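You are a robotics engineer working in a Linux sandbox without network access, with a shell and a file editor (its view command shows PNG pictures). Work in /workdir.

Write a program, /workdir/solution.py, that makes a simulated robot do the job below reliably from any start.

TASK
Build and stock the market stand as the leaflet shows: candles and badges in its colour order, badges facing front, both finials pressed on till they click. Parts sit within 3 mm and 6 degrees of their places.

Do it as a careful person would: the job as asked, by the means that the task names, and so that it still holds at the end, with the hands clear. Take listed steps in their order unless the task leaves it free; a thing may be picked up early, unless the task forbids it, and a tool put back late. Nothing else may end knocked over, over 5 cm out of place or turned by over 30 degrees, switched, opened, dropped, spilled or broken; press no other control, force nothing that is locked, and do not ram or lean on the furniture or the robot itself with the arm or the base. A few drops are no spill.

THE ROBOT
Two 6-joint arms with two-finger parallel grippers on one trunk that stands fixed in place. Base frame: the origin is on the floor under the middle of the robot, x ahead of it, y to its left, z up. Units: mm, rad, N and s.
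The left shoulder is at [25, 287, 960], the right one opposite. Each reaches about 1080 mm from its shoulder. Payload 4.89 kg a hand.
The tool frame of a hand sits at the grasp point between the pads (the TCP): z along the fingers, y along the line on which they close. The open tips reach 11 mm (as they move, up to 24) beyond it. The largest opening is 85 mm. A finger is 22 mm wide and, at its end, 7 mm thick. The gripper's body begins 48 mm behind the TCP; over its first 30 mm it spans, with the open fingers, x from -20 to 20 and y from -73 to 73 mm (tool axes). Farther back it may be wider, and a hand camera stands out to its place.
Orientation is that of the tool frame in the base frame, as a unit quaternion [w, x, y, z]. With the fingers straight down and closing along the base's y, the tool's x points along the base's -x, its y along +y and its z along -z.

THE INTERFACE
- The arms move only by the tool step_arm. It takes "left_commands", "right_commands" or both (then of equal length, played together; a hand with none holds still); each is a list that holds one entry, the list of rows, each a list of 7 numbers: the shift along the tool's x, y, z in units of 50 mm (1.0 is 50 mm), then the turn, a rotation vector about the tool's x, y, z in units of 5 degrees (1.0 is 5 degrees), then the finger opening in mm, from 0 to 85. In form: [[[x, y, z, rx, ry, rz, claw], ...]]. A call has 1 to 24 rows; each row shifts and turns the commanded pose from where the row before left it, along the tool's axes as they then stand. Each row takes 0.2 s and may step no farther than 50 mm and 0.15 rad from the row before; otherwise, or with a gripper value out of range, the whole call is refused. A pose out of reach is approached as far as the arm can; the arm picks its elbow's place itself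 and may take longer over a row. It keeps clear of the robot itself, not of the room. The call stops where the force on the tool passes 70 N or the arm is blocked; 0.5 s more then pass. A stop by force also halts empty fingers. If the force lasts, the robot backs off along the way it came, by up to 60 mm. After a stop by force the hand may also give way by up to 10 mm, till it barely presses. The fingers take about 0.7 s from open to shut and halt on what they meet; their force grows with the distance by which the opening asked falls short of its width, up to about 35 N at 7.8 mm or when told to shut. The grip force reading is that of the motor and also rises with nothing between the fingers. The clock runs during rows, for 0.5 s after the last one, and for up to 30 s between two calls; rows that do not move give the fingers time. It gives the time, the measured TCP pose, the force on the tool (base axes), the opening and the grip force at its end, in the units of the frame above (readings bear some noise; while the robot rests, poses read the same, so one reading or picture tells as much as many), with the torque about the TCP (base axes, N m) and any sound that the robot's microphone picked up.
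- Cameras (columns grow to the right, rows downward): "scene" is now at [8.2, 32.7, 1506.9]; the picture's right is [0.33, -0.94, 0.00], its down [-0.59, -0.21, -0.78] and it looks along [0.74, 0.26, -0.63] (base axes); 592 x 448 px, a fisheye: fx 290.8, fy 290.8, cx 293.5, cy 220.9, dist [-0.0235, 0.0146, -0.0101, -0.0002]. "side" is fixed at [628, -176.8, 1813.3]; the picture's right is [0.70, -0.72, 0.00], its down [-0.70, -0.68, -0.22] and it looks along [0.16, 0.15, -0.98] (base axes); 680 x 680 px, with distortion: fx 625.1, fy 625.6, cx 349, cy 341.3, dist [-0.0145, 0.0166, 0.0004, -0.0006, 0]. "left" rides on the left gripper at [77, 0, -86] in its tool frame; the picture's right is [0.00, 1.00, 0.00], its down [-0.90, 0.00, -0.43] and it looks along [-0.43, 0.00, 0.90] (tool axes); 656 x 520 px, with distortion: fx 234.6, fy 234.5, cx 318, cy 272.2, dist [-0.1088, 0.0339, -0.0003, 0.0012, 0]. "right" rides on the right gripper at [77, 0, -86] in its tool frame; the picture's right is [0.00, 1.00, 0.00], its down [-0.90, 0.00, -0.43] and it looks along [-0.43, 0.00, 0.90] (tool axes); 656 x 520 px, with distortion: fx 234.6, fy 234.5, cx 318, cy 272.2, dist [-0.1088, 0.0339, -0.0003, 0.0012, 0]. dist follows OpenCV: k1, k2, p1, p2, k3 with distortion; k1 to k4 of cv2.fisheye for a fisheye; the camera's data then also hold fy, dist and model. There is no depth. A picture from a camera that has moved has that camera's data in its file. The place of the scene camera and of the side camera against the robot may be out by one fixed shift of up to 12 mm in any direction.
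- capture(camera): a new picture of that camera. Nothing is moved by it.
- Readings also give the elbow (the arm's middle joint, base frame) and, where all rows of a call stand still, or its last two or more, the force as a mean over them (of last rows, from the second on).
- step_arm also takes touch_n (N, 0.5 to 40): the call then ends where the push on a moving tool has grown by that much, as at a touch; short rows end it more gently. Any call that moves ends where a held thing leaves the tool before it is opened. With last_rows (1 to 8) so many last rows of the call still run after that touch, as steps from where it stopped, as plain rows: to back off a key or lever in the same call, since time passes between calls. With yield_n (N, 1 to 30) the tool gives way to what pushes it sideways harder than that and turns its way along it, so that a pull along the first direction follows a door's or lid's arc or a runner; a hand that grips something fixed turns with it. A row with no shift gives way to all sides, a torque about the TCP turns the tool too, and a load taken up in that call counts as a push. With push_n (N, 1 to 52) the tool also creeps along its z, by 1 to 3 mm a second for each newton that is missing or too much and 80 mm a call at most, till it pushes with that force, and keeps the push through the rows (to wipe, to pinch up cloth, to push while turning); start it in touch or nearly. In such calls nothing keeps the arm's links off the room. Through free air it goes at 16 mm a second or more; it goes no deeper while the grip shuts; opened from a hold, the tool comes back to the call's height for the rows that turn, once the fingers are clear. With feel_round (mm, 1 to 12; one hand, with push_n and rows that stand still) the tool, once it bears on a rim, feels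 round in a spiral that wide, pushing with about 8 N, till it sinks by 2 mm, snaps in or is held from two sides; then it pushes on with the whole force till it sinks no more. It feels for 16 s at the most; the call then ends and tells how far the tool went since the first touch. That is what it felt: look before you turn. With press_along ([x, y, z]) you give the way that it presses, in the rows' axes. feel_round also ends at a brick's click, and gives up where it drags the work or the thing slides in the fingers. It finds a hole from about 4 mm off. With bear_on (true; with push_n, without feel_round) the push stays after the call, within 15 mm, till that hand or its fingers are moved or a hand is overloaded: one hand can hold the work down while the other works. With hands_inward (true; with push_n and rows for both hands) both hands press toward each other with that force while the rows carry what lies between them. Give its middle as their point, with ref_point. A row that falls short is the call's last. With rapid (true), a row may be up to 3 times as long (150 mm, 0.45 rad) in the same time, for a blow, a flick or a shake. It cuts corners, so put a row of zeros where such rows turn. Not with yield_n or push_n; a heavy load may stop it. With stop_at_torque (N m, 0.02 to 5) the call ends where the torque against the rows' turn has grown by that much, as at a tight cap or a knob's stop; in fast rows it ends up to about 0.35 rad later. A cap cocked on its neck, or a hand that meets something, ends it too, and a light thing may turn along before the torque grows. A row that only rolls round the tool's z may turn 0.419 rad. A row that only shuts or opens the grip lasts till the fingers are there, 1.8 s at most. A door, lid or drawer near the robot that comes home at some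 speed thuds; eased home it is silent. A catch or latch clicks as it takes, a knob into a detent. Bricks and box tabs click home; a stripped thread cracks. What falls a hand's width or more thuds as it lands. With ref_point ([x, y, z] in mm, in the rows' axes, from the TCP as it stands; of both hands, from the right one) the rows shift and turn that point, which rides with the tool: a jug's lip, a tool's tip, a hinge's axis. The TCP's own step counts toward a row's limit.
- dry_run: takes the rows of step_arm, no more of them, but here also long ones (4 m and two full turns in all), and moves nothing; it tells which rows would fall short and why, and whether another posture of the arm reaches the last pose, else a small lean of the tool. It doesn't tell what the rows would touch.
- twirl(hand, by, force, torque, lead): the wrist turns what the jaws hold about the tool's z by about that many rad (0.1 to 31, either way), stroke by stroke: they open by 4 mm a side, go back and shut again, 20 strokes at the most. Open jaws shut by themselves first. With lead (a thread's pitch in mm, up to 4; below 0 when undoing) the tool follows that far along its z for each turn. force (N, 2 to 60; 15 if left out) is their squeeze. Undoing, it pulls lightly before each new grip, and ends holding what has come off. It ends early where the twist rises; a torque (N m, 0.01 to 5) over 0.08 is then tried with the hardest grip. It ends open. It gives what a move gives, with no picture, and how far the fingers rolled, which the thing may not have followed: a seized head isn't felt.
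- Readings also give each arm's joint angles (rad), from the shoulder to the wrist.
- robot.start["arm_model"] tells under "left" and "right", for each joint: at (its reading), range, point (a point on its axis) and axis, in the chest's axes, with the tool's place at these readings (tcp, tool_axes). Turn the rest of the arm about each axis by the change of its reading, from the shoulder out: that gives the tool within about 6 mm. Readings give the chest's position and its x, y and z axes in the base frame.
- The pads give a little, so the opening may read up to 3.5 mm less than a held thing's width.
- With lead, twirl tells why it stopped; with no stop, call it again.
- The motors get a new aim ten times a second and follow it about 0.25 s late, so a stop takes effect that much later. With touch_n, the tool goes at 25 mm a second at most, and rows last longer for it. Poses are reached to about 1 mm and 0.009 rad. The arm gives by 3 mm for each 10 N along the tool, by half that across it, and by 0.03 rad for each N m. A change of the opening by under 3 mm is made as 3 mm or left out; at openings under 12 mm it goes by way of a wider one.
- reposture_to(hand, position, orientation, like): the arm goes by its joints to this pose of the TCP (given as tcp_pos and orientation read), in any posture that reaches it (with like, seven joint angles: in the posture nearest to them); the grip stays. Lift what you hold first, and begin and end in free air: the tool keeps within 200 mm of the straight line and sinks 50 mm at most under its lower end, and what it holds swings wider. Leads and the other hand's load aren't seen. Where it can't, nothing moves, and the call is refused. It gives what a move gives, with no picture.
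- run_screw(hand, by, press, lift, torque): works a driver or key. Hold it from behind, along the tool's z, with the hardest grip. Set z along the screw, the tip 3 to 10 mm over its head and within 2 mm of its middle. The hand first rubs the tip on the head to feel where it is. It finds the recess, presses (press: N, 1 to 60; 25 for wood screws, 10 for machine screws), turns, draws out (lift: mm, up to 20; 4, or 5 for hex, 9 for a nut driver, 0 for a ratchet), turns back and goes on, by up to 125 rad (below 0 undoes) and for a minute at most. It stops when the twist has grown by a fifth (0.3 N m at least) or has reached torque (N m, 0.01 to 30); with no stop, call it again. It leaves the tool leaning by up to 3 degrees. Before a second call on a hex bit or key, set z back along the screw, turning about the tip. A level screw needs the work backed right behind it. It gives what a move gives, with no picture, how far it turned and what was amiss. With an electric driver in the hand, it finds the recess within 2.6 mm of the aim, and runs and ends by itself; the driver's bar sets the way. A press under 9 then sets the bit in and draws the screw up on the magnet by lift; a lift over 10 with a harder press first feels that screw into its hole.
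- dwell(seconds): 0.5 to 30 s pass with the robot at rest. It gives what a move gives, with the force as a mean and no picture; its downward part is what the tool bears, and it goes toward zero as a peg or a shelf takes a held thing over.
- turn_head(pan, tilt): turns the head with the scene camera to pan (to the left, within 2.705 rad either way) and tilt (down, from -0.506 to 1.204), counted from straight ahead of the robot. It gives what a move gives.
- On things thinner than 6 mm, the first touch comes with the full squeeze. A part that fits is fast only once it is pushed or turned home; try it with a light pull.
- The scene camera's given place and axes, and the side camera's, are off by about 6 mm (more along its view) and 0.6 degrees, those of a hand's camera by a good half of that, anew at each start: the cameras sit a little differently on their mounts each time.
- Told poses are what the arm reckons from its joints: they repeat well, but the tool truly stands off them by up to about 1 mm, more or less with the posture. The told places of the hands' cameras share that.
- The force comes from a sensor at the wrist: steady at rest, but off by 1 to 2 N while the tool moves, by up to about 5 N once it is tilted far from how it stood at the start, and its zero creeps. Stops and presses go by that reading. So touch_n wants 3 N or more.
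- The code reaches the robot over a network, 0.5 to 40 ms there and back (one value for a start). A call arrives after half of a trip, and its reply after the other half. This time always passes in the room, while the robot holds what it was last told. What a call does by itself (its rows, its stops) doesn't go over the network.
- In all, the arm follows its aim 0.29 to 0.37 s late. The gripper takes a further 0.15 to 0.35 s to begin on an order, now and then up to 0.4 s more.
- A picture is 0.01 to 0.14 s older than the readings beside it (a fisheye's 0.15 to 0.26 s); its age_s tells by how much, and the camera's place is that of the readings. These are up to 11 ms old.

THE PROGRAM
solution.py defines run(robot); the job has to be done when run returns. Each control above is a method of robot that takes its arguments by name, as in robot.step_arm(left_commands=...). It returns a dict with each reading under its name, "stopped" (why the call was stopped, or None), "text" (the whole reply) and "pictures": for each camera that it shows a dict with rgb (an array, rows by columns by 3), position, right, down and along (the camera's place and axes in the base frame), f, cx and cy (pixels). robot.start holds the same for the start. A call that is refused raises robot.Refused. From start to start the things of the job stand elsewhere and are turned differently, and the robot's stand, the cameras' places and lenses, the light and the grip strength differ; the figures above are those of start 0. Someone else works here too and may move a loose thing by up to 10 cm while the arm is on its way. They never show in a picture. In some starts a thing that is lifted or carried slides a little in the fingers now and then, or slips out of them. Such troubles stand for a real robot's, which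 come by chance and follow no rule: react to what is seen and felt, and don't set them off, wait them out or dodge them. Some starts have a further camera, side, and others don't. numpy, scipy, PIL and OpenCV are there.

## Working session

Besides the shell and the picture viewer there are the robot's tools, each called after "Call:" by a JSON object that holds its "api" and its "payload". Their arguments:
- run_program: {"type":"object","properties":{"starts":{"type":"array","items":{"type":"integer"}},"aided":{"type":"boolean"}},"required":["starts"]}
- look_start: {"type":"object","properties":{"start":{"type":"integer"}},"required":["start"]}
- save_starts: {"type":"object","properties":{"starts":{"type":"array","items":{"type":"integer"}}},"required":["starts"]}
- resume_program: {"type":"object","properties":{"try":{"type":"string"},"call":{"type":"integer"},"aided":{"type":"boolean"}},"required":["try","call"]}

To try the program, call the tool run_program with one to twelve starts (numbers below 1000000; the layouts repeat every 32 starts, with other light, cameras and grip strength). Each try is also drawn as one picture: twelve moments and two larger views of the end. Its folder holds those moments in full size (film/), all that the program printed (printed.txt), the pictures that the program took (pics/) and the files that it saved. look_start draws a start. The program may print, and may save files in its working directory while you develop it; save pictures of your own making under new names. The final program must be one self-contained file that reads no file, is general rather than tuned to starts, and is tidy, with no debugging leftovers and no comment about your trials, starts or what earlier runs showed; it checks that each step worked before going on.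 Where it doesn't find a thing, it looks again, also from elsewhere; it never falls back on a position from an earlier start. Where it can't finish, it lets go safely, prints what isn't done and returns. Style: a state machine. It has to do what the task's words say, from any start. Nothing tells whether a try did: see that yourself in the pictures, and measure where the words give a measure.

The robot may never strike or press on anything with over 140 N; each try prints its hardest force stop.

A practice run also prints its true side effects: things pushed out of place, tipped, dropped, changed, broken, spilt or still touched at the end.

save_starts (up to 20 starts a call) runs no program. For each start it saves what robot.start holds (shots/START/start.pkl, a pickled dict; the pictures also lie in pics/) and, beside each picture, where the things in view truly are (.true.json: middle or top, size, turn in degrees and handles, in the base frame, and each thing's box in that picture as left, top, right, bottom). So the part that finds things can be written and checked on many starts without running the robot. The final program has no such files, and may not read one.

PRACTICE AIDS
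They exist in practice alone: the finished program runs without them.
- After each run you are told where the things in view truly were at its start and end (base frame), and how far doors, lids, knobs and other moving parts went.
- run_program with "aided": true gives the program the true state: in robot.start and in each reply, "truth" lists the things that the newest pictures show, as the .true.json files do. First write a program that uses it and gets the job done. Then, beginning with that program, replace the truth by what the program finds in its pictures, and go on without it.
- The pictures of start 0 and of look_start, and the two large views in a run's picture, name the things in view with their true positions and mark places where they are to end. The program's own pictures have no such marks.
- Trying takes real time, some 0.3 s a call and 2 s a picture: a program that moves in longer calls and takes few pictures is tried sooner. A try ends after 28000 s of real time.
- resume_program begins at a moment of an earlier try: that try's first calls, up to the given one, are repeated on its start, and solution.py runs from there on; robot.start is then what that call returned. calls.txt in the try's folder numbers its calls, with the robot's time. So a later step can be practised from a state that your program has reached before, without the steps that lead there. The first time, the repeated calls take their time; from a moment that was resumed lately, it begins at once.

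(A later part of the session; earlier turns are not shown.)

Call:
{"api": "run_program", "payload": {"starts": [232,233,234,235,236,237,238,239,240,241,242,243]}}

```text
start 232: the program ran to its end; ended at 852 s after 602 calls; force stops 0; side effects: none; picture: runs/041_start232/film.png
truly, at the start (base frame, mm): stall stand base middle [857.0, -39.0, 750.0], turned -167.0 degrees; stepped side middle [950.0, -340.0, 794.0], turned -90.0 degrees; stepped side middle [950.0, -395.0, 794.0], turned -90.0 degrees; badge shelf middle [828.0, 251.0, 762.0], turned -13.0 degrees; candle shelf middle [848.0, 339.0, 762.0], turned -13.0 degrees; badge card middle [757.0, -276.0, 772.0], turned -90.0 degrees; badge card middle [757.0, -392.0, 772.0], turned -90.0 degrees; badge card middle [757.0, -218.0, 772.0], turned -90.0 degrees; badge card middle [757.0, -334.0, 772.0], turned -90.0 degrees; stall candle middle [825.0, -334.0, 786.0], turned -90.0 degrees; stall candle middle [825.0, -218.0, 786.0], turned -90.0 degrees; stall candle middle [825.0, -392.0, 786.0], turned -90.0 degrees; stall candle middle [825.0, -276.0, 786.0], turned -90.0 degrees; sign post middle [995.0, -215.0, 809.0], turned -90.0 degrees; sign post middle [995.0, -275.0, 809.0], turned -90.0 degrees; stall sign middle [812.0, 178.0, 774.0], turned -13.0 degrees
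truly, at the end (base frame, mm): stall stand base middle [734.0, -19.0, 750.0], turned -94.0 degrees; stepped side middle [745.0, 106.0, 798.0], turned -94.0 degrees; stepped side middle [726.0, -144.0, 798.0], turned -94.0 degrees; badge shelf middle [766.0, -22.0, 838.0], turned -94.0 degrees; candle shelf middle [706.0, -17.0, 802.0], turned -94.0 degrees; badge card middle [767.0, 44.0, 863.0], turned -94.0 degrees; badge card middle [764.0, 0.0, 863.0], turned -94.0 degrees; badge card middle [760.0, -44.0, 863.0], turned -94.0 degrees; badge card middle [757.0, -88.0, 863.0], turned -94.0 degrees; stall candle middle [711.0, 63.0, 803.0], turned -65.0 degrees; stall candle middle [707.0, 9.0, 803.0], turned -78.0 degrees; stall candle middle [703.0, -44.0, 803.0], turned -64.0 degrees; stall candle middle [699.0, -97.0, 803.0], turned -79.0 degrees; sign post middle [759.0, -121.0, 896.0], turned -79.0 degrees; sign post middle [773.0, 78.0, 896.0], turned -49.0 degrees; stall sign middle [766.0, -21.0, 932.0], turned 86.0 degrees
The leaflet shows the badges blue, orange, purple, green and the candles yellow, purple, green, red.
The stand is built and stocked.

start 233: the program ran to its end; ended at 899 s after 609 calls; force stops 0; side effects: none; picture: runs/041_start233/film.png
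truly, at the start (base frame, mm): stall stand base middle [722.0, 107.0, 750.0], turned 170.0 degrees; stepped side middle [889.0, -303.0, 794.0], turned -93.0 degrees; stepped side middle [887.0, -358.0, 794.0], turned -93.0 degrees; badge shelf middle [800.0, 340.0, 762.0], turned 0.0 degrees; candle shelf middle [800.0, 430.0, 762.0], turned 0.0 degrees; badge card middle [700.0, -229.0, 772.0], turned -93.0 degrees; badge card middle [694.0, -345.0, 772.0], turned -93.0 degrees; badge card middle [703.0, -171.0, 772.0], turned -93.0 degrees; badge card middle [697.0, -287.0, 772.0], turned -93.0 degrees; stall candle middle [765.0, -291.0, 786.0], turned -93.0 degrees; stall candle middle [771.0, -175.0, 786.0], turned -93.0 degrees; stall candle middle [762.0, -349.0, 786.0], turned -93.0 degrees; stall candle middle [768.0, -233.0, 786.0], turned -93.0 degrees; sign post middle [941.0, -181.0, 809.0], turned -93.0 degrees; sign post middle [938.0, -241.0, 809.0], turned -93.0 degrees; stall sign middle [793.0, 274.0, 774.0], turned -6.0 degrees
truly, at the end (base frame, mm): stall stand base middle [763.0, 54.0, 750.0], turned -97.0 degrees; stepped side middle [780.0, 178.0, 798.0], turned -97.0 degrees; stepped side middle [749.0, -71.0, 798.0], turned -97.0 degrees; badge shelf middle [794.0, 49.0, 838.0], turned -97.0 degrees; candle shelf middle [735.0, 58.0, 802.0], turned -97.0 degrees; badge card middle [799.0, 116.0, 863.0], turned -97.0 degrees; badge card middle [793.0, 71.0, 863.0], turned -97.0 degrees; badge card middle [788.0, 28.0, 863.0], turned -97.0 degrees; badge card middle [782.0, -16.0, 863.0], turned -97.0 degrees; stall candle middle [744.0, 138.0, 803.0], turned -67.0 degrees; stall candle middle [738.0, 85.0, 802.0], turned -82.0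 degrees; stall candle middle [730.0, 30.0, 803.0], turned -82.0 degrees; stall candle middle [724.0, -23.0, 803.0], turned -67.0 degrees; sign post middle [782.0, -50.0, 896.0], turned -52.0 degrees; sign post middle [807.0, 149.0, 896.0], turned -52.0 degrees; stall sign middle [795.0, 50.0, 932.0], turned -97.0 degrees
The leaflet shows the badges blue, orange, purple, green and the candles yellow, purple, green, red.
descend: the base is not where it was
The stand is built and stocked.

start 234: the program ran to its end; ended at 944 s after 639 calls; force stops 0; side effects: none; picture: runs/041_start234/film.png
truly, at the start (base frame, mm): stall stand base middle [787.0, 26.0, 750.0], turned 29.0 degrees; stepped side middle [900.0, -290.0, 794.0], turned -90.0 degrees; stepped side middle [900.0, -345.0, 794.0], turned -90.0 degrees; badge shelf middle [799.0, 327.0, 762.0], turned 1.0 degrees; candle shelf middle [843.0, 407.0, 762.0], turned 177.0 degrees; badge card middle [707.0, -226.0, 772.0], turned -90.0 degrees; badge card middle [707.0, -342.0, 772.0], turned -90.0 degrees; badge card middle [707.0, -168.0, 772.0], turned -90.0 degrees; badge card middle [707.0, -284.0, 772.0], turned -90.0 degrees; stall candle middle [775.0, -284.0, 786.0], turned -90.0 degrees; stall candle middle [775.0, -168.0, 786.0], turned -90.0 degrees; stall candle middle [775.0, -342.0, 786.0], turned -90.0 degrees; stall candle middle [775.0, -226.0, 786.0], turned -90.0 degrees; sign post middle [945.0, -165.0, 809.0], turned -90.0 degrees; sign post middle [945.0, -225.0, 809.0], turned -90.0 degrees; stall sign middle [801.0, 252.0, 774.0], turned 1.0 degrees
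truly, at the end (base frame, mm): stall stand base middle [748.0, 8.0, 750.0], turned -1.0 degrees; stepped side middle [623.0, 10.0, 798.0], turned -1.0 degrees; stepped side middle [873.0, 8.0, 798.0], turned -1.0 degrees; badge shelf middle [748.0, 39.0, 838.0], turned -1.0 degrees; candle shelf middle [748.0, -20.0, 802.0], turned 179.0 degrees; badge card middle [682.0, 36.0, 863.0], turned -1.0 degrees; badge card middle [726.0, 36.0, 863.0], turned -1.0 degrees; badge card middle [770.0, 35.0, 863.0], turned -1.0 degrees; badge card middle [814.0, 35.0, 863.0], turned -1.0 degrees; stall candle middle [667.0, -20.0, 803.0], turned -31.0 degrees; stall candle middle [721.0, -21.0, 803.0], turned 0.0 degrees; stall candle middle [775.0, -21.0, 803.0], turned -31.0 degrees; stall candle middle [830.0, -22.0, 803.0], turned -16.0 degrees; sign post middle [848.0, 38.0, 896.0], turned -75.0 degrees; sign post middle [648.0, 41.0, 896.0], turned -90.0 degrees; stall sign middle [748.0, 39.0, 932.0], turned -1.0 degrees
The leaflet shows the badges blue, orange, purple, green and the candles yellow, purple, green, red.
green candle: the part does not go in
The stand is built and stocked.

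start 235: the program ran to its end; ended at 873 s after 617 calls; force stops 0; side effects: none; picture: runs/041_start235/film.png
truly, at the start (base frame, mm): stall stand base middle [815.0, 48.0, 750.0], turned -73.0 degrees; stepped side middle [900.0, -290.0, 794.0], turned -90.0 degrees; stepped side middle [900.0, -345.0, 794.0], turned -90.0 degrees; badge shelf middle [829.0, 325.0, 762.0], turned 180.0 degrees; candle shelf middle [800.0, 430.0, 762.0], turned 0.0 degrees; badge card middle [707.0, -226.0, 772.0], turned -90.0 degrees; badge card middle [707.0, -342.0, 772.0], turned -90.0 degrees; badge card middle [707.0, -168.0, 772.0], turned -90.0 degrees; badge card middle [707.0, -284.0, 772.0], turned -90.0 degrees; stall candle middle [775.0, -284.0, 786.0], turned -90.0 degrees; stall candle middle [775.0, -168.0, 786.0], turned -90.0 degrees; stall candle middle [775.0, -342.0, 786.0], turned -90.0 degrees; stall candle middle [775.0, -226.0, 786.0], turned -90.0 degrees; sign post middle [945.0, -165.0, 809.0], turned -90.0 degrees; sign post middle [945.0, -225.0, 809.0], turned -90.0 degrees; stall sign middle [800.0, 265.0, 774.0], turned 0.0 degrees
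truly, at the end (base frame, mm): stall stand base middle [738.0, 49.0, 750.0], turned -53.0 degrees; stepped side middle [663.0, 149.0, 798.0], turned -53.0 degrees; stepped side middle [814.0, -50.0, 798.0], turned -53.0 degrees; badge shelf middle [762.0, 67.0, 838.0], turned 127.0 degrees; candle shelf middle [715.0, 32.0, 802.0], turned -53.0 degrees; badge card middle [719.0, 118.0, 863.0], turned -53.0 degrees; badge card middle [746.0, 82.0, 863.0], turned -53.0 degrees; badge card middle [773.0, 47.0, 863.0], turned -53.0 degrees; badge card middle [799.0, 12.0, 863.0], turned -53.0 degrees; stall candle middle [666.0, 96.0, 803.0], turned -53.0 degrees; stall candle middle [698.0, 53.0, 803.0], turned -53.0 degrees; stall candle middle [731.0, 10.0, 803.0], turned -53.0 degrees; stall candle middle [763.0, -33.0, 803.0], turned -53.0 degrees; sign post middle [822.0, -12.0, 896.0], turned -128.0 degrees; sign post middle [702.0, 147.0, 896.0], turned -113.0 degrees; stall sign middle [762.0, 67.0, 932.0], turned -53.0 degrees
The leaflet shows the badges blue, orange, purple, green and the candles yellow, purple, green, red.
green candle: the part does not go in
The stand is built and stocked.

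start 236: the program ran to its end; ended at 869 s after 615 calls; force stops 0; side effects: none; picture: runs/041_start236/film.png
truly, at the start (base frame, mm): stall stand base middle [771.0, 106.0, 750.0], turned -121.0 degrees; stepped side middle [900.0, -240.0, 794.0], turned -90.0 degrees; stepped side middle [900.0, -295.0, 794.0], turned -90.0 degrees; badge shelf middle [800.0, 390.0, 762.0], turned 0.0 degrees; candle shelf middle [800.0, 480.0, 762.0], turned 0.0 degrees; badge card middle [707.0, -176.0, 772.0], turned -90.0 degrees; badge card middle [707.0, -292.0, 772.0], turned -90.0 degrees; badge card middle [707.0, -118.0, 772.0], turned -90.0 degrees; badge card middle [707.0, -234.0, 772.0], turned -90.0 degrees; stall candle middle [775.0, -234.0, 786.0], turned -90.0 degrees; stall candle middle [775.0, -118.0, 786.0], turned -90.0 degrees; stall candle middle [775.0, -292.0, 786.0], turned -90.0 degrees; stall candle middle [775.0, -176.0, 786.0], turned -90.0 degrees; sign post middle [945.0, -115.0, 809.0], turned -90.0 degrees; sign post middle [945.0, -175.0, 809.0], turned -90.0 degrees; stall sign middle [693.0, 316.0, 773.0], turned 7.0 degrees
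truly, at the end (base frame, mm): stall stand base middle [676.0, 106.0, 750.0], turned -90.0 degrees; stepped side middle [677.0, -19.0, 798.0], turned -90.0 degrees; stepped side middle [677.0, 231.0, 798.0], turned -90.0 degrees; badge shelf middle [707.0, 105.0, 838.0], turned -90.0 degrees; candle shelf middle [648.0, 106.0, 802.0], turned -90.0 degrees; badge card middle [703.0, 172.0, 863.0], turned -90.0 degrees; badge card middle [704.0, 127.0, 863.0], turned -90.0 degrees; badge card middle [703.0, 83.0, 863.0], turned -90.0 degrees; badge card middle [703.0, 39.0, 863.0], turned -90.0 degrees; stall candle middle [647.0, 187.0, 803.0], turned -75.0 degrees; stall candle middle [647.0, 133.0, 803.0], turned -60.0 degrees; stall candle middle [647.0, 79.0, 803.0], turned -75.0 degrees; stall candle middle [647.0, 25.0, 803.0], turned -90.0 degrees; sign post middle [706.0, 5.0, 896.0], turned -46.0 degrees; sign post middle [707.0, 205.0, 896.0], turned -45.0 degrees; stall sign middle [706.0, 105.0, 932.0], turned -90.0 degrees
The leaflet shows the badges blue, orange, purple, green and the candles yellow, purple, green, red.
The stand is built and stocked.

start 237: the program ran to its end; ended at 904 s after 607 calls; force stops 0; side effects: none; picture: runs/041_start237/film.png
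truly, at the start (base frame, mm): stall stand base middle [791.0, 1.0, 750.0], turned -135.0 degrees; stepped side middle [900.0, -340.0, 794.0], turned -90.0 degrees; stepped side middle [900.0, -395.0, 794.0], turned -90.0 degrees; badge shelf middle [800.0, 290.0, 762.0], turned 0.0 degrees; candle shelf middle [800.0, 380.0, 762.0], turned 0.0 degrees; badge card middle [707.0, -276.0, 772.0], turned -90.0 degrees; badge card middle [707.0, -392.0, 772.0], turned -90.0 degrees; badge card middle [707.0, -218.0, 772.0], turned -90.0 degrees; badge card middle [707.0, -334.0, 772.0], turned -90.0 degrees; stall candle middle [775.0, -334.0, 786.0], turned -90.0 degrees; stall candle middle [775.0, -218.0, 786.0], turned -90.0 degrees; stall candle middle [775.0, -392.0, 786.0], turned -90.0 degrees; stall candle middle [775.0, -276.0, 786.0], turned -90.0 degrees; sign post middle [945.0, -215.0, 809.0], turned -90.0 degrees; sign post middle [945.0, -275.0, 809.0], turned -90.0 degrees; stall sign middle [800.0, 215.0, 774.0], turned 0.0 degrees
truly, at the end (base frame, mm): stall stand base middle [697.0, -1.0, 750.0], turned -96.0 degrees; stepped side middle [710.0, 123.0, 798.0], turned -96.0 degrees; stepped side middle [686.0, -126.0, 798.0], turned -96.0 degrees; badge shelf middle [728.0, -5.0, 838.0], turned -95.0 degrees; candle shelf middle [669.0, 2.0, 802.0], turned -96.0 degrees; badge card middle [730.0, 61.0, 863.0], turned -95.0 degrees; badge card middle [726.0, 17.0, 863.0], turned -95.0 degrees; badge card middle [723.0, -27.0, 863.0], turned -95.0 degrees; badge card middle [717.0, -71.0, 863.0], turned -95.0 degrees; stall candle middle [676.0, 82.0, 803.0], turned -81.0 degrees; stall candle middle [670.0, 29.0, 803.0], turned -81.0 degrees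; stall candle middle [665.0, -25.0, 803.0], turned -51.0 degrees; stall candle middle [660.0, -79.0, 803.0], turned -66.0 degrees; sign post middle [718.0, -104.0, 896.0], turned -50.0 degrees; sign post middle [737.0, 95.0, 896.0], turned -36.0 degrees; stall sign middle [728.0, -4.0, 932.0], turned -95.0 degrees
The leaflet shows the badges blue, orange, purple, green and the candles yellow, purple, green, red.
red finial: the finial is not where it was
The stand is built and stocked.

start 238: the program ran to its end; ended at 886 s after 625 calls; force stops 0; side effects: none; picture: runs/041_start238/film.png
truly, at the start (base frame, mm): stall stand base middle [860.0, 88.0, 750.0], turned 7.0 degrees; stepped side middle [983.0, -294.0, 794.0], turned -90.0 degrees; stepped side middle [982.0, -349.0, 794.0], turned -90.0 degrees; badge shelf middle [889.0, 310.0, 762.0], turned -7.0 degrees; candle shelf middle [901.0, 399.0, 762.0], turned -7.0 degrees; badge card middle [790.0, -229.0, 772.0], turned -90.0 degrees; badge card middle [790.0, -345.0, 772.0], turned -90.0 degrees; badge card middle [791.0, -171.0, 772.0], turned -90.0 degrees; badge card middle [790.0, -287.0, 772.0], turned -90.0 degrees; stall candle middle [858.0, -287.0, 786.0], turned -90.0 degrees; stall candle middle [859.0, -171.0, 786.0], turned -90.0 degrees; stall candle middle [857.0, -345.0, 786.0], turned -90.0 degrees; stall candle middle [858.0, -229.0, 786.0], turned -90.0 degrees; sign post middle [1029.0, -170.0, 809.0], turned -90.0 degrees; sign post middle [1028.0, -230.0, 809.0], turned -90.0 degrees; stall sign middle [836.0, 238.0, 771.0], turned 179.0 degrees
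truly, at the end (base frame, mm): stall stand base middle [798.0, 28.0, 750.0], turned -85.0 degrees; stepped side middle [788.0, 153.0, 798.0], turned -85.0 degrees; stepped side middle [809.0, -96.0, 798.0], turned -86.0 degrees; badge shelf middle [829.0, 30.0, 838.0], turned -85.0 degrees; candle shelf middle [769.0, 25.0, 802.0], turned -85.0 degrees; badge card middle [820.0, 95.0, 863.0], turned -85.0 degrees; badge card middle [823.0, 51.0, 863.0], turned -85.0 degrees; badge card middle [827.0, 7.0, 863.0], turned -85.0 degrees; badge card middle [830.0, -37.0, 863.0], turned -85.0 degrees; stall candle middle [762.0, 106.0, 803.0], turned -70.0 degrees; stall candle middle [766.0, 52.0, 803.0], turned -115.0 degrees; stall candle middle [771.0, -2.0, 803.0], turned -70.0 degrees; stall candle middle [775.0, -56.0, 803.0], turned -75.0 degrees; sign post middle [837.0, -70.0, 896.0], turned -70.0 degrees; sign post middle [821.0, 130.0, 896.0], turned -55.0 degrees; stall sign middle [829.0, 29.0, 932.0], turned 95.0 degrees
The leaflet shows the badges blue, orange, purple, green and the candles yellow, purple, green, red.
teal badge shelf: the part slipped out of the fingers
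The stand is built and stocked.

start 239: the program ran to its end; ended at 1047 s after 717 calls; force stops 0; side effects: none; picture: runs/041_start239/film.png
truly, at the start (base frame, mm): stall stand base middle [856.0, 25.0, 750.0], turned 174.0 degrees; stepped side middle [950.0, -290.0, 794.0], turned -90.0 degrees; stepped side middle [950.0, -345.0, 794.0], turned -90.0 degrees; badge shelf middle [946.0, 308.0, 762.0], turned -6.0 degrees; candle shelf middle [864.0, 421.0, 762.0], turned -9.0 degrees; badge card middle [757.0, -226.0, 772.0], turned -90.0 degrees; badge card middle [757.0, -342.0, 772.0], turned -90.0 degrees; badge card middle [757.0, -168.0, 772.0], turned -90.0 degrees; badge card middle [757.0, -284.0, 772.0], turned -90.0 degrees; stall candle middle [825.0, -284.0, 786.0], turned -90.0 degrees; stall candle middle [825.0, -168.0, 786.0], turned -90.0 degrees; stall candle middle [825.0, -342.0, 786.0], turned -90.0 degrees; stall candle middle [825.0, -226.0, 786.0], turned -90.0 degrees; sign post middle [995.0, -165.0, 809.0], turned -90.0 degrees; sign post middle [995.0, -225.0, 809.0], turned -90.0 degrees; stall sign middle [828.0, 229.0, 768.0], turned -17.0 degrees
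truly, at the end (base frame, mm): stall stand base middle [738.0, 44.0, 750.0], turned -98.0 degrees; stepped side middle [756.0, 168.0, 798.0], turned -98.0 degrees; stepped side middle [722.0, -79.0, 798.0], turned -98.0 degrees; badge shelf middle [769.0, 40.0, 838.0], turned -98.0 degrees; candle shelf middle [710.0, 48.0, 802.0], turned -98.0 degrees; badge card middle [774.0, 105.0, 863.0], turned -98.0 degrees; badge card middle [768.0, 62.0, 863.0], turned -98.0 degrees; badge card middle [762.0, 18.0, 863.0], turned -98.0 degrees; badge card middle [757.0, -26.0, 863.0], turned -98.0 degrees; stall candle middle [720.0, 129.0, 803.0], turned -83.0 degrees; stall candle middle [713.0, 75.0, 803.0], turned -70.0 degrees; stall candle middle [705.0, 22.0, 803.0], turned -83.0 degrees; stall candle middle [698.0, -32.0, 803.0], turned -83.0 degrees; sign post middle [755.0, -60.0, 896.0], turned -65.0 degrees; sign post middle [783.0, 139.0, 896.0], turned -68.0 degrees; stall sign middle [769.0, 39.0, 932.0], turned 82.0 degrees
The leaflet shows the badges blue, orange, purple, green and the candles yellow, purple, green, red.
cream sign: the part does not go in
The stand is built and stocked.

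start 240: the program ran to its end; ended at 1032 s after 716 calls; force stops 0; side effects: none; picture: runs/041_start240/film.png
truly, at the start (base frame, mm): stall stand base middle [822.0, 106.0, 750.0], turned 178.0 degrees; stepped side middle [950.0, -190.0, 794.0], turned -90.0 degrees; stepped side middle [950.0, -245.0, 794.0], turned -90.0 degrees; badge shelf middle [850.0, 440.0, 762.0], turned 0.0 degrees; candle shelf middle [793.0, 538.0, 762.0], turned -177.0 degrees; badge card middle [757.0, -126.0, 772.0], turned -90.0 degrees; badge card middle [757.0, -242.0, 772.0], turned -90.0 degrees; badge card middle [757.0, -68.0, 772.0], turned -90.0 degrees; badge card middle [757.0, -184.0, 772.0], turned -90.0 degrees; stall candle middle [825.0, -184.0, 786.0], turned -90.0 degrees; stall candle middle [825.0, -68.0, 786.0], turned -90.0 degrees; stall candle middle [825.0, -242.0, 786.0], turned -90.0 degrees; stall candle middle [825.0, -126.0, 786.0], turned -90.0 degrees; sign post middle [995.0, -65.0, 809.0], turned -90.0 degrees; sign post middle [995.0, -125.0, 809.0], turned -90.0 degrees; stall sign middle [850.0, 365.0, 774.0], turned 0.0 degrees
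truly, at the end (base frame, mm): stall stand base middle [742.0, 146.0, 750.0], turned -83.0 degrees; stepped side middle [757.0, 21.0, 798.0], turned -83.0 degrees; stepped side middle [729.0, 270.0, 798.0], turned -83.0 degrees; badge shelf middle [773.0, 149.0, 838.0], turned -83.0 degrees; candle shelf middle [714.0, 142.0, 802.0], turned 97.0 degrees; badge card middle [761.0, 215.0, 863.0], turned -83.0 degrees; badge card middle [766.0, 170.0, 863.0], turned -83.0 degrees; badge card middle [771.0, 127.0, 863.0], turned -83.0 degrees; badge card middle [776.0, 82.0, 863.0], turned -83.0 degrees; stall candle middle [704.0, 222.0, 803.0], turned -68.0 degrees; stall candle middle [710.0, 168.0, 803.0], turned -68.0 degrees; stall candle middle [716.0, 115.0, 803.0], turned -68.0 degrees; stall candle middle [723.0, 62.0, 803.0], turned -83.0 degrees; sign post middle [784.0, 49.0, 896.0], turned -68.0 degrees; sign post middle [761.0, 248.0, 896.0], turned -53.0 degrees; stall sign middle [772.0, 149.0, 932.0], turned -84.0 degrees
The leaflet shows the badges blue, orange, purple, green and the candles yellow, purple, green, red.
yellow candle: the part did not stay in its seat
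red finial: the finial is not where it was
The stand is built and stocked.

start 241: the program ran to its end; ended at 881 s after 614 calls; force stops 0; side effects: none; picture: runs/041_start241/film.png
truly, at the start (base frame, mm): stall stand base middle [772.0, -7.0, 750.0], turned -12.0 degrees; stepped side middle [900.0, -347.0, 794.0], turned -91.0 degrees; stepped side middle [899.0, -402.0, 794.0], turned -91.0 degrees; badge shelf middle [775.0, 255.0, 762.0], turned -24.0 degrees; candle shelf middle [812.0, 337.0, 762.0], turned -24.0 degrees; badge card middle [710.0, -279.0, 772.0], turned -91.0 degrees; badge card middle [707.0, -395.0, 772.0], turned -91.0 degrees; badge card middle [711.0, -221.0, 772.0], turned -91.0 degrees; badge card middle [708.0, -337.0, 772.0], turned -91.0 degrees; stall candle middle [776.0, -338.0, 786.0], turned -91.0 degrees; stall candle middle [779.0, -222.0, 786.0], turned -91.0 degrees; stall candle middle [774.0, -396.0, 786.0], turned -91.0 degrees; stall candle middle [777.0, -280.0, 786.0], turned -91.0 degrees; sign post middle [949.0, -224.0, 809.0], turned -91.0 degrees; sign post middle [947.0, -284.0, 809.0], turned -91.0 degrees; stall sign middle [744.0, 187.0, 774.0], turned -24.0 degrees
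truly, at the end (base frame, mm): stall stand base middle [773.0, -7.0, 750.0], turned -12.0 degrees; stepped side middle [651.0, 19.0, 798.0], turned -12.0 degrees; stepped side middle [896.0, -32.0, 798.0], turned -12.0 degrees; badge shelf middle [780.0, 23.0, 838.0], turned -12.0 degrees; candle shelf middle [768.0, -35.0, 802.0], turned -12.0 degrees; badge card middle [714.0, 33.0, 863.0], turned -12.0 degrees; badge card middle [757.0, 24.0, 863.0], turned -12.0 degrees; badge card middle [800.0, 15.0, 863.0], turned -12.0 degrees; badge card middle [843.0, 6.0, 863.0], turned -12.0 degrees; stall candle middle [687.0, -19.0, 803.0], turned -27.0 degrees; stall candle middle [741.0, -30.0, 803.0], turned -12.0 degrees; stall candle middle [794.0, -41.0, 803.0], turned -12.0 degrees; stall candle middle [846.0, -52.0, 803.0], turned -27.0 degrees; sign post middle [878.0, 2.0, 896.0], turned -71.0 degrees; sign post middle [682.0, 44.0, 896.0], turned -102.0 degrees; stall sign middle [779.0, 23.0, 932.0], turned -12.0 degrees
The leaflet shows the badges blue, orange, purple, green and the candles yellow, purple, green, red.
The stand is built and stocked.

start 242: the program ran to its end; ended at 942 s after 644 calls; force stops 0; side effects: none; picture: runs/041_start242/film.png
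truly, at the start (base frame, mm): stall stand base middle [851.0, 19.0, 750.0], turned 141.0 degrees; stepped side middle [950.0, -340.0, 794.0], turned -90.0 degrees; stepped side middle [950.0, -395.0, 794.0], turned -90.0 degrees; badge shelf middle [850.0, 290.0, 762.0], turned 0.0 degrees; candle shelf middle [850.0, 380.0, 762.0], turned 0.0 degrees; badge card middle [757.0, -276.0, 772.0], turned -90.0 degrees; badge card middle [757.0, -392.0, 772.0], turned -90.0 degrees; badge card middle [757.0, -218.0, 772.0], turned -90.0 degrees; badge card middle [757.0, -334.0, 772.0], turned -90.0 degrees; stall candle middle [825.0, -334.0, 786.0], turned -90.0 degrees; stall candle middle [825.0, -218.0, 786.0], turned -90.0 degrees; stall candle middle [825.0, -392.0, 786.0], turned -90.0 degrees; stall candle middle [825.0, -276.0, 786.0], turned -90.0 degrees; sign post middle [995.0, -215.0, 809.0], turned -90.0 degrees; sign post middle [995.0, -275.0, 809.0], turned -90.0 degrees; stall sign middle [769.0, 222.0, 774.0], turned -173.0 degrees
truly, at the end (base frame, mm): stall stand base middle [764.0, 2.0, 750.0], turned -100.0 degrees; stepped side middle [788.0, 125.0, 798.0], turned -100.0 degrees; stepped side middle [743.0, -121.0, 798.0], turned -100.0 degrees; badge shelf middle [795.0, -4.0, 838.0], turned -100.0 degrees; candle shelf middle [736.0, 7.0, 802.0], turned -100.0 degrees; badge card middle [803.0, 61.0, 863.0], turned -100.0 degrees; badge card middle [795.0, 18.0, 863.0], turned -100.0 degrees; badge card middle [788.0, -26.0, 863.0], turned -100.0 degrees; badge card middle [780.0, -69.0, 863.0], turned -100.0 degrees; stall candle middle [750.0, 86.0, 803.0], turned -85.0 degrees; stall candle middle [740.0, 33.0, 802.0], turned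 -70.0 degrees; stall candle middle [731.0, -20.0, 803.0], turned -71.0 degrees; stall candle middle [721.0, -73.0, 803.0], turned -77.0 degrees; sign post middle [778.0, -103.0, 896.0], turned -85.0 degrees; sign post middle [813.0, 94.0, 896.0], turned -40.0 degrees; stall sign middle [795.0, -4.0, 932.0], turned 80.0 degrees
The leaflet shows the badges blue, orange, purple, green and the candles yellow, purple, green, red.
red finial: the finial is not where it was
The stand is built and stocked.

start 243: the program ran to its end; ended at 991 s after 659 calls; force stops 0; side effects: none; picture: runs/041_start243/film.png
truly, at the start (base frame, mm): stall stand base middle [781.0, -75.0, 750.0], turned -162.0 degrees; stepped side middle [900.0, -390.0, 794.0], turned -90.0 degrees; stepped side middle [900.0, -445.0, 794.0], turned -90.0 degrees; badge shelf middle [801.0, 201.0, 762.0], turned -7.0 degrees; candle shelf middle [813.0, 290.0, 762.0], turned -7.0 degrees; badge card middle [707.0, -326.0, 772.0], turned -90.0 degrees; badge card middle [707.0, -442.0, 772.0], turned -90.0 degrees; badge card middle [707.0, -268.0, 772.0], turned -90.0 degrees; badge card middle [707.0, -384.0, 772.0], turned -90.0 degrees; stall candle middle [775.0, -384.0, 786.0], turned -90.0 degrees; stall candle middle [775.0, -268.0, 786.0], turned -90.0 degrees; stall candle middle [775.0, -442.0, 786.0], turned -90.0 degrees; stall candle middle [775.0, -326.0, 786.0], turned -90.0 degrees; sign post middle [945.0, -265.0, 809.0], turned -90.0 degrees; sign post middle [945.0, -325.0, 809.0], turned -90.0 degrees; stall sign middle [792.0, 127.0, 774.0], turned -7.0 degrees
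truly, at the end (base frame, mm): stall stand base middle [741.0, -94.0, 750.0], turned -143.0 degrees; stepped side middle [841.0, -19.0, 798.0], turned -143.0 degrees; stepped side middle [642.0, -171.0, 798.0], turned -143.0 degrees; badge shelf middle [760.0, -118.0, 838.0], turned 37.0 degrees; candle shelf middle [724.0, -72.0, 802.0], turned 37.0 degrees; badge card middle [809.0, -76.0, 863.0], turned -143.0 degrees; badge card middle [775.0, -102.0, 863.0], turned -143.0 degrees; badge card middle [740.0, -129.0, 863.0], turned -143.0 degrees; badge card middle [704.0, -156.0, 863.0], turned -143.0 degrees; stall candle middle [788.0, -22.0, 803.0], turned -128.0 degrees; stall candle middle [745.0, -55.0, 803.0], turned -113.0 degrees; stall candle middle [701.0, -88.0, 803.0], turned -98.0 degrees; stall candle middle [658.0, -121.0, 803.0], turned -113.0 degrees; sign post middle [839.0, -58.0, 896.0], turned -53.0 degrees; sign post middle [680.0, -179.0, 896.0], turned -68.0 degrees; stall sign middle [759.0, -118.0, 932.0], turned 37.0 degrees
The leaflet shows the badges blue, orange, purple, green and the candles yellow, purple, green, red.
purple badge: the part slipped out of the fingers
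red finial: the finial is not where it was
The stand is built and stocked.
```

```bash
cd /workdir; cat dev/chk.py; head -c 900 dev/end024.txt; ls runs/041_start232; cat /tmp/s1.txt /tmp/s2.txt
```

```text
import numpy as np,sys
# rows: start; base x y yaw; then 15 parts x y z yaw
NOM={'side':[(-125,0),(125,0)],'teal':[(0,30)],'pink':[(0,-30)],'post':[(-100,30),(100,30)],'sign':[(0,30)]}
order=['side','side','teal','pink']+['badge']*4+['candle']*4+['post','post','sign']
Z=dict(side=798,teal=838,pink=802,badge=863,candle=802.5,post=896.5,sign=932)
allv={}
for line in sys.stdin:
    if not line.strip(): continue
    f=line.split(';'); bx,by,yaw0=map(float,f[1].split())
    res=[]
    for yaw in yaw0+np.linspace(-.5,.5,11):
        a=np.radians(yaw); R=np.array([[np.cos(a),np.sin(a)],[-np.sin(a),np.cos(a)]])
        ds=[];wa=0
        for i,(k,t) in enumerate(zip(order,f[2:])):
            x,y,z,w=map(float,t.split()); p=R@(x-bx,y-by)-(0,1)
            c=NOM.get(k) or ([(-66+44*(i-4),28)] if k=='badge' else [(-81+54*(i-8),-30)])
            ds.append(min(([*(p-q),z-Z[k]] for q in c),key=np.linalg.norm))
            if k in('side','badge'): wa=max(wa,abs((w-yaw0+180)%360-180))
            elif k in('teal','pink','sign'): wa=max(wa,abs((w-yaw0+90)%180-90))
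        ds=np.array(ds); res.append(((ds[:2]**2).sum(),ds,wa))
    _,ds,wa=min(res,key=lambda r:r[0]); n=np.linalg.norm(ds,axis=1)
    for k,d in zip(order,ds): allv.setdefault(k,[]).append(d)
    print(f[0],'worst %.1f mm (%s)'%(n.max(),order[n.argmax()]),wa,'deg')
for k,v in allv.items(): print(k,np.mean(v,0).round(2),np.std(v,0).round(2))
200;735 -4 -105;768 116 798 -105;704 -125 798 -105;765 -12 838 -105;706 3 802 -105;778 52 863 -105;767 9 863 -105;756 -33 863 -105;744 -76 863 -105;726 81 802 0;712 29 802 0;698 -23 802 0;685 -76 802 0;740 -109 896 0;791 85 896 0;765 -12 932 -105
201;762 48 -101;786 171 798 -101;740 -74 798 -101;792 43 838 -100;733 54 802 -101;800 109 863 -100;792 65 863 -100;784 21 863 -100;776 -22 863 -100;747 133 802 0;737 81 802 0;727 29 802 0;717 -26 802 0;774 -56 896 0;810 141 896 0;792 43 932 -101
202;747 7 0;623 10 798 -1;873 7 798 -1;748 38 838 -1;747 -22 802 179;681 35 863 -1;725 35 863 -1;769 34 863 -1;813 34 863 -1;666 -21 802 0;720 -22 802 0;773 -23 802 0;829 -24 802 0;848 37 896 0;647 40 896 0;748 38 932 -1
203;737 51 -53;663 151 798 -53;813 -49 798 -53;762 69 838 127;714 32 802 -53;719 120 863 -53;746 84 863 -53;774 49 863 -53;799 13 863 -53;666 97 802 0;698 54 802 0;730 10 802 0;762 -33 8calls.txt
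film
film.png
pics
printed.txt
solution.py
040_start300 34 {'calls': 1174, 't': 2026.4, 'pics': 244}
040_start301 66 {'calls': 1393, 't': 2665.1, 'pics': 307}
040_start302 39 {'calls': 989, 't': 1640.2, 'pics': 221}
040_start304 19 {'calls': 892, 't': 1330.7, 'pics': 180}
040_start305 30 {'calls': 806, 't': 1326.7, 'pics': 183}
040_start306 20 {'calls': 812, 't': 1257.3, 'pics': 175}
040_start307 23 {'calls': 1113, 't': 1641.6, 'pics': 221}
040_start308 43 {'calls': 1080, 't': 1914.6, 'pics': 244}
040_start309 39 {'calls': 884, 't': 1645.5, 'pics': 207}
040_start310 57 {'calls': 1217, 't': 2445.3, 'pics': 298}
040_start311 28 {'calls': 1044, 't': 1692.5, 'pics': 220}
```

View /workdir/runs/041_start243/film.png

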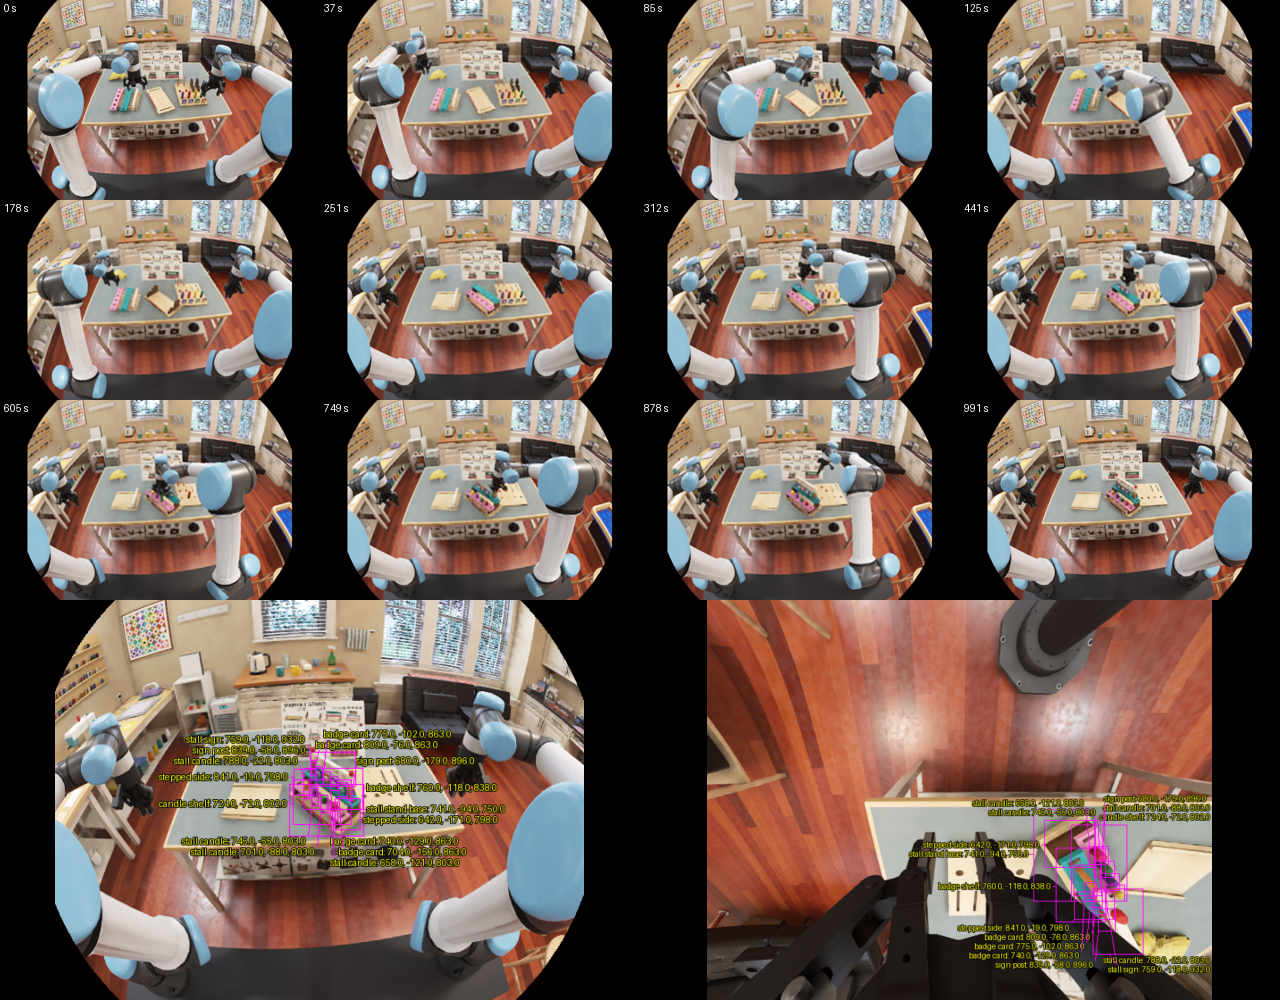

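```bash
cd /workdir; cat > dev/end041.txt <<'E'
232;734 -19 -94;745 106 798 -94;726 -144 798 -94;766 -22 838 -94;706 -17 802 -94;767 44 863 -94;764 0 863 -94;760 -44 863 -94;757 -88 863 -94;711 63 803 0;707 9 803 0;703 -44 803 0;699 -97 803 0;759 -121 896 0;773 78 896 0;766 -21 932 86
233;763 54 -97;780 178 798 -97;749 -71 798 -97;794 49 838 -97;735 58 802 -97;799 116 863 -97;793 71 863 -97;788 28 863 -97;782 -16 863 -97;744 138 803 0;738 85 802 0;730 30 803 0;724 -23 803 0;782 -50 896 0;807 149 896 0;795 50 932 -97
234;748 8 -1;623 10 798 -1;873 8 798 -1;748 39 838 -1;748 -20 802 179;682 36 863 -1;726 36 863 -1;770 35 863 -1;814 35 863 -1;667 -20 803 0;721 -21 803 0;775 -21 803 0;830 -22 803 0;848 38 896 0;648 41 896 0;748 39 932 -1
235;738 49 -53;663 149 798 -53;814 -50 798 -53;762 67 838 127;715 32 802 -53;719 118 863 -53;746 82 863 -53;773 47 863 -53;799 12 863 -53;666 96 803 0;698 53 803 0;731 10 803 0;763 -33 803 0;822 -12 896 0;702 147 896 0;762 67 932 -53
236;676 106 -90;677 -19 798 -90;677 231 798 -90;707 105 838 -90;648 106 802 -90;703 172 863 -90;704 127 863 -90;703 83 863 -90;703 39 863 -90;647 187 803 0;647 133 803 0;647 79 803 0;647 25 803 0;706 5 896 0;707 205 896 0;706 105 932 -90
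237;697 -1 -96;710 123 798 -96;686 -126 798 -96;728 -5 838 -95;669 2 802 -96;730 61 863 -95;726 17 863 -95;723 -27 863 -95;717 -71 863 -95;676 82 803 0;670 29 803 0;665 -25 803 0;660 -79 803 0;718 -104 896 0;737 95 896 0;728 -4 932 -95
238;798 28 -85;788 153 798 -85;809 -96 798 -86;829 30 838 -85;769 25 802 -85;820 95 863 -85;823 51 863 -85;827 7 863 -85;830 -37 863 -85;762 106 803 0;766 52 803 0;771 -2 803 0;775 -56 803 0;837 -70 896 0;821 130 896 0;829 29 932 95
239;738 44 -98;756 168 798 -98;722 -79 798 -98;769 40 838 -98;710 48 802 -98;774 105 863 -98;768 62 863 -98;762 18 863 -98;757 -26 863 -98;720 129 803 0;713 75 803 0;705 22 803 0;698 -32 803 0;755 -60 896 0;783 139 896 0;769 39 932 82
240;742 146 -83;757 21 798 -83;729 270 798 -83;773 149 838 -83;714 142 802 97;761 215 863 -83;766 170 863 -83;771 127 863 -83;776 82 863 -83;704 222 803 0;710 168 803 0;716 115 803 0;723 62 803 0;784 49 896 0;761 248 896 0;772 149 932 -84
241;773 -7 -12;651 19 798 -12;896 -32 798 -12;780 23 838 -12;768 -35 802 -12;714 33 863 -12;757 24 863 -12;800 15 863 -12;843 6 863 -12;687 -19 803 0;741 -30 803 0;794 -41 803 0;846 -52 803 0;878 2 896 0;682 44 896 0;779 23 932 -12
242;764 2 -100;788 125 798 -100;743 -121 798 -100;795 -4 838 -100;736 7 802 -100;803 61 863 -100;795 18 863 -100;788 -26 863 -100;780 -69 863 -100;750 86 803 0;740 33 802 0;731 -20 803 0;721 -73 803 0;778 -103 896 0;813 94 896 0;795 -4 932 80
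243;741 -94 -143;841 -19 798 -143;642 -171 798 -143;760 -118 838 37;724 -72 802 37;809 -76 863 -143;775 -102 863 -143;740 -129 863 -143;704 -156 863 -143;788 -22 803 0;745 -55 803 0;701 -88 803 0;658 -121 803 0;839 -58 896 0;680 -179 896 0;759 -118 932 37
E
python dev/chk.py < dev/end041.txt; for s in $(seq 232 243); do echo $s $(grep -ci "click" runs/041_start$s/calls.txt) $(grep -ci "thud" runs/041_start$s/calls.txt) $(ls runs/041_start$s/pics/*.png | tail -4 | xargs -n1 basename); done; tail -5 runs/041_start243/calls.txt
```

```text
232 worst 1.7 mm (post) 0 deg
233 worst 1.9 mm (badge) 0 deg
234 worst 1.8 mm (badge) 0 deg
235 worst 2.8 mm (badge) 0 deg
236 worst 2.2 mm (badge) 0 deg
237 worst 3.0 mm (badge) 1.0 deg
238 worst 2.9 mm (badge) 1.0 deg
239 worst 1.8 mm (badge) 0 deg
240 worst 2.9 mm (badge) 1.0 deg
241 worst 2.0 mm (badge) 0 deg
242 worst 1.9 mm (post) 0 deg
243 worst 2.5 mm (badge) 0 deg
side [0.03 0.03 0.  ] [0.42 0.33 0.  ]
teal [0.42 0.1  0.  ] [0.52 0.5  0.  ]
pink [0.12 0.71 0.  ] [0.42 0.34 0.  ]
badge [ 0.63 -1.68  0.  ] [0.59 0.62 0.  ]
candle [ 0.26 -0.15  0.46] [0.59 0.35 0.2 ]
post [ 0.43  0.13 -0.5 ] [0.47 0.73 0.  ]
sign [ 0.3  -0.07  0.  ] [0.56 0.76 0.  ]
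232 0 0 640_left.png 647_left.png 649_left.png 651_left.png
233 0 0 645_left.png 653_left.png 655_left.png 657_left.png
234 0 0 680_right.png 687_right.png 689_right.png 691_right.png
235 0 0 655_right.png 662_right.png 664_right.png 667_right.png
236 0 0 653_left.png 660_left.png 662_left.png 664_left.png
237 0 0 645_left.png 652_left.png 654_left.png 657_left.png
238 0 0 664_right.png 671_right.png 673_right.png 676_right.png
239 0 0 755_left.png 762_left.png 764_left.png 766_left.png
240 0 0 758_left.png 765_left.png 767_left.png 769_left.png
241 0 0 654_right.png 661_right.png 663_right.png 665_right.png
242 0 0 683_left.png 690_left.png 692_left.png 694_left.png
243 0 0 700_left.png 708_left.png 710_left.png 712_left.png
655 979.0 s capture
656 983.2 s step_arm
657 983.2 s capture
658 987.3 s step_arm
659 990.9 s step_arm
```

```bash
cd /workdir; python dev/chk.py < dev/end024.txt | tail -7; python - <<'E'
import glob,cv2,numpy as np
t=[]
for s in range(232,244):
    f=sorted(glob.glob(f'runs/041_start{s}/pics/*.png'))[-3]
    im=cv2.imread(f)[20:330,130:530].copy()
    cv2.putText(im,str(s),(5,20),0,.7,(0,255,255),2); t.append(im)
cv2.imwrite('v/a.png',np.vstack([np.hstack(t[i:i+4]) for i in (0,4,8)]))
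E
```

```text
side [ 0.02 -0.23  0.  ] [0.52 0.45 0.  ]
teal [ 0.13 -0.14  0.  ] [0.55 0.5  0.  ]
pink [ 0.26 -0.68  0.  ] [0.54 0.43 0.  ]
badge [ 0.38 -1.72  0.  ] [0.73 0.81 0.  ]
candle [ 0.55 -1.3  -0.48] [0.8  0.68 0.14]
post [ 0.28 -0.03 -0.5 ] [0.65 0.65 0.  ]
sign [0.17 0.17 0.  ] [0.65 0.74 0.  ]
```

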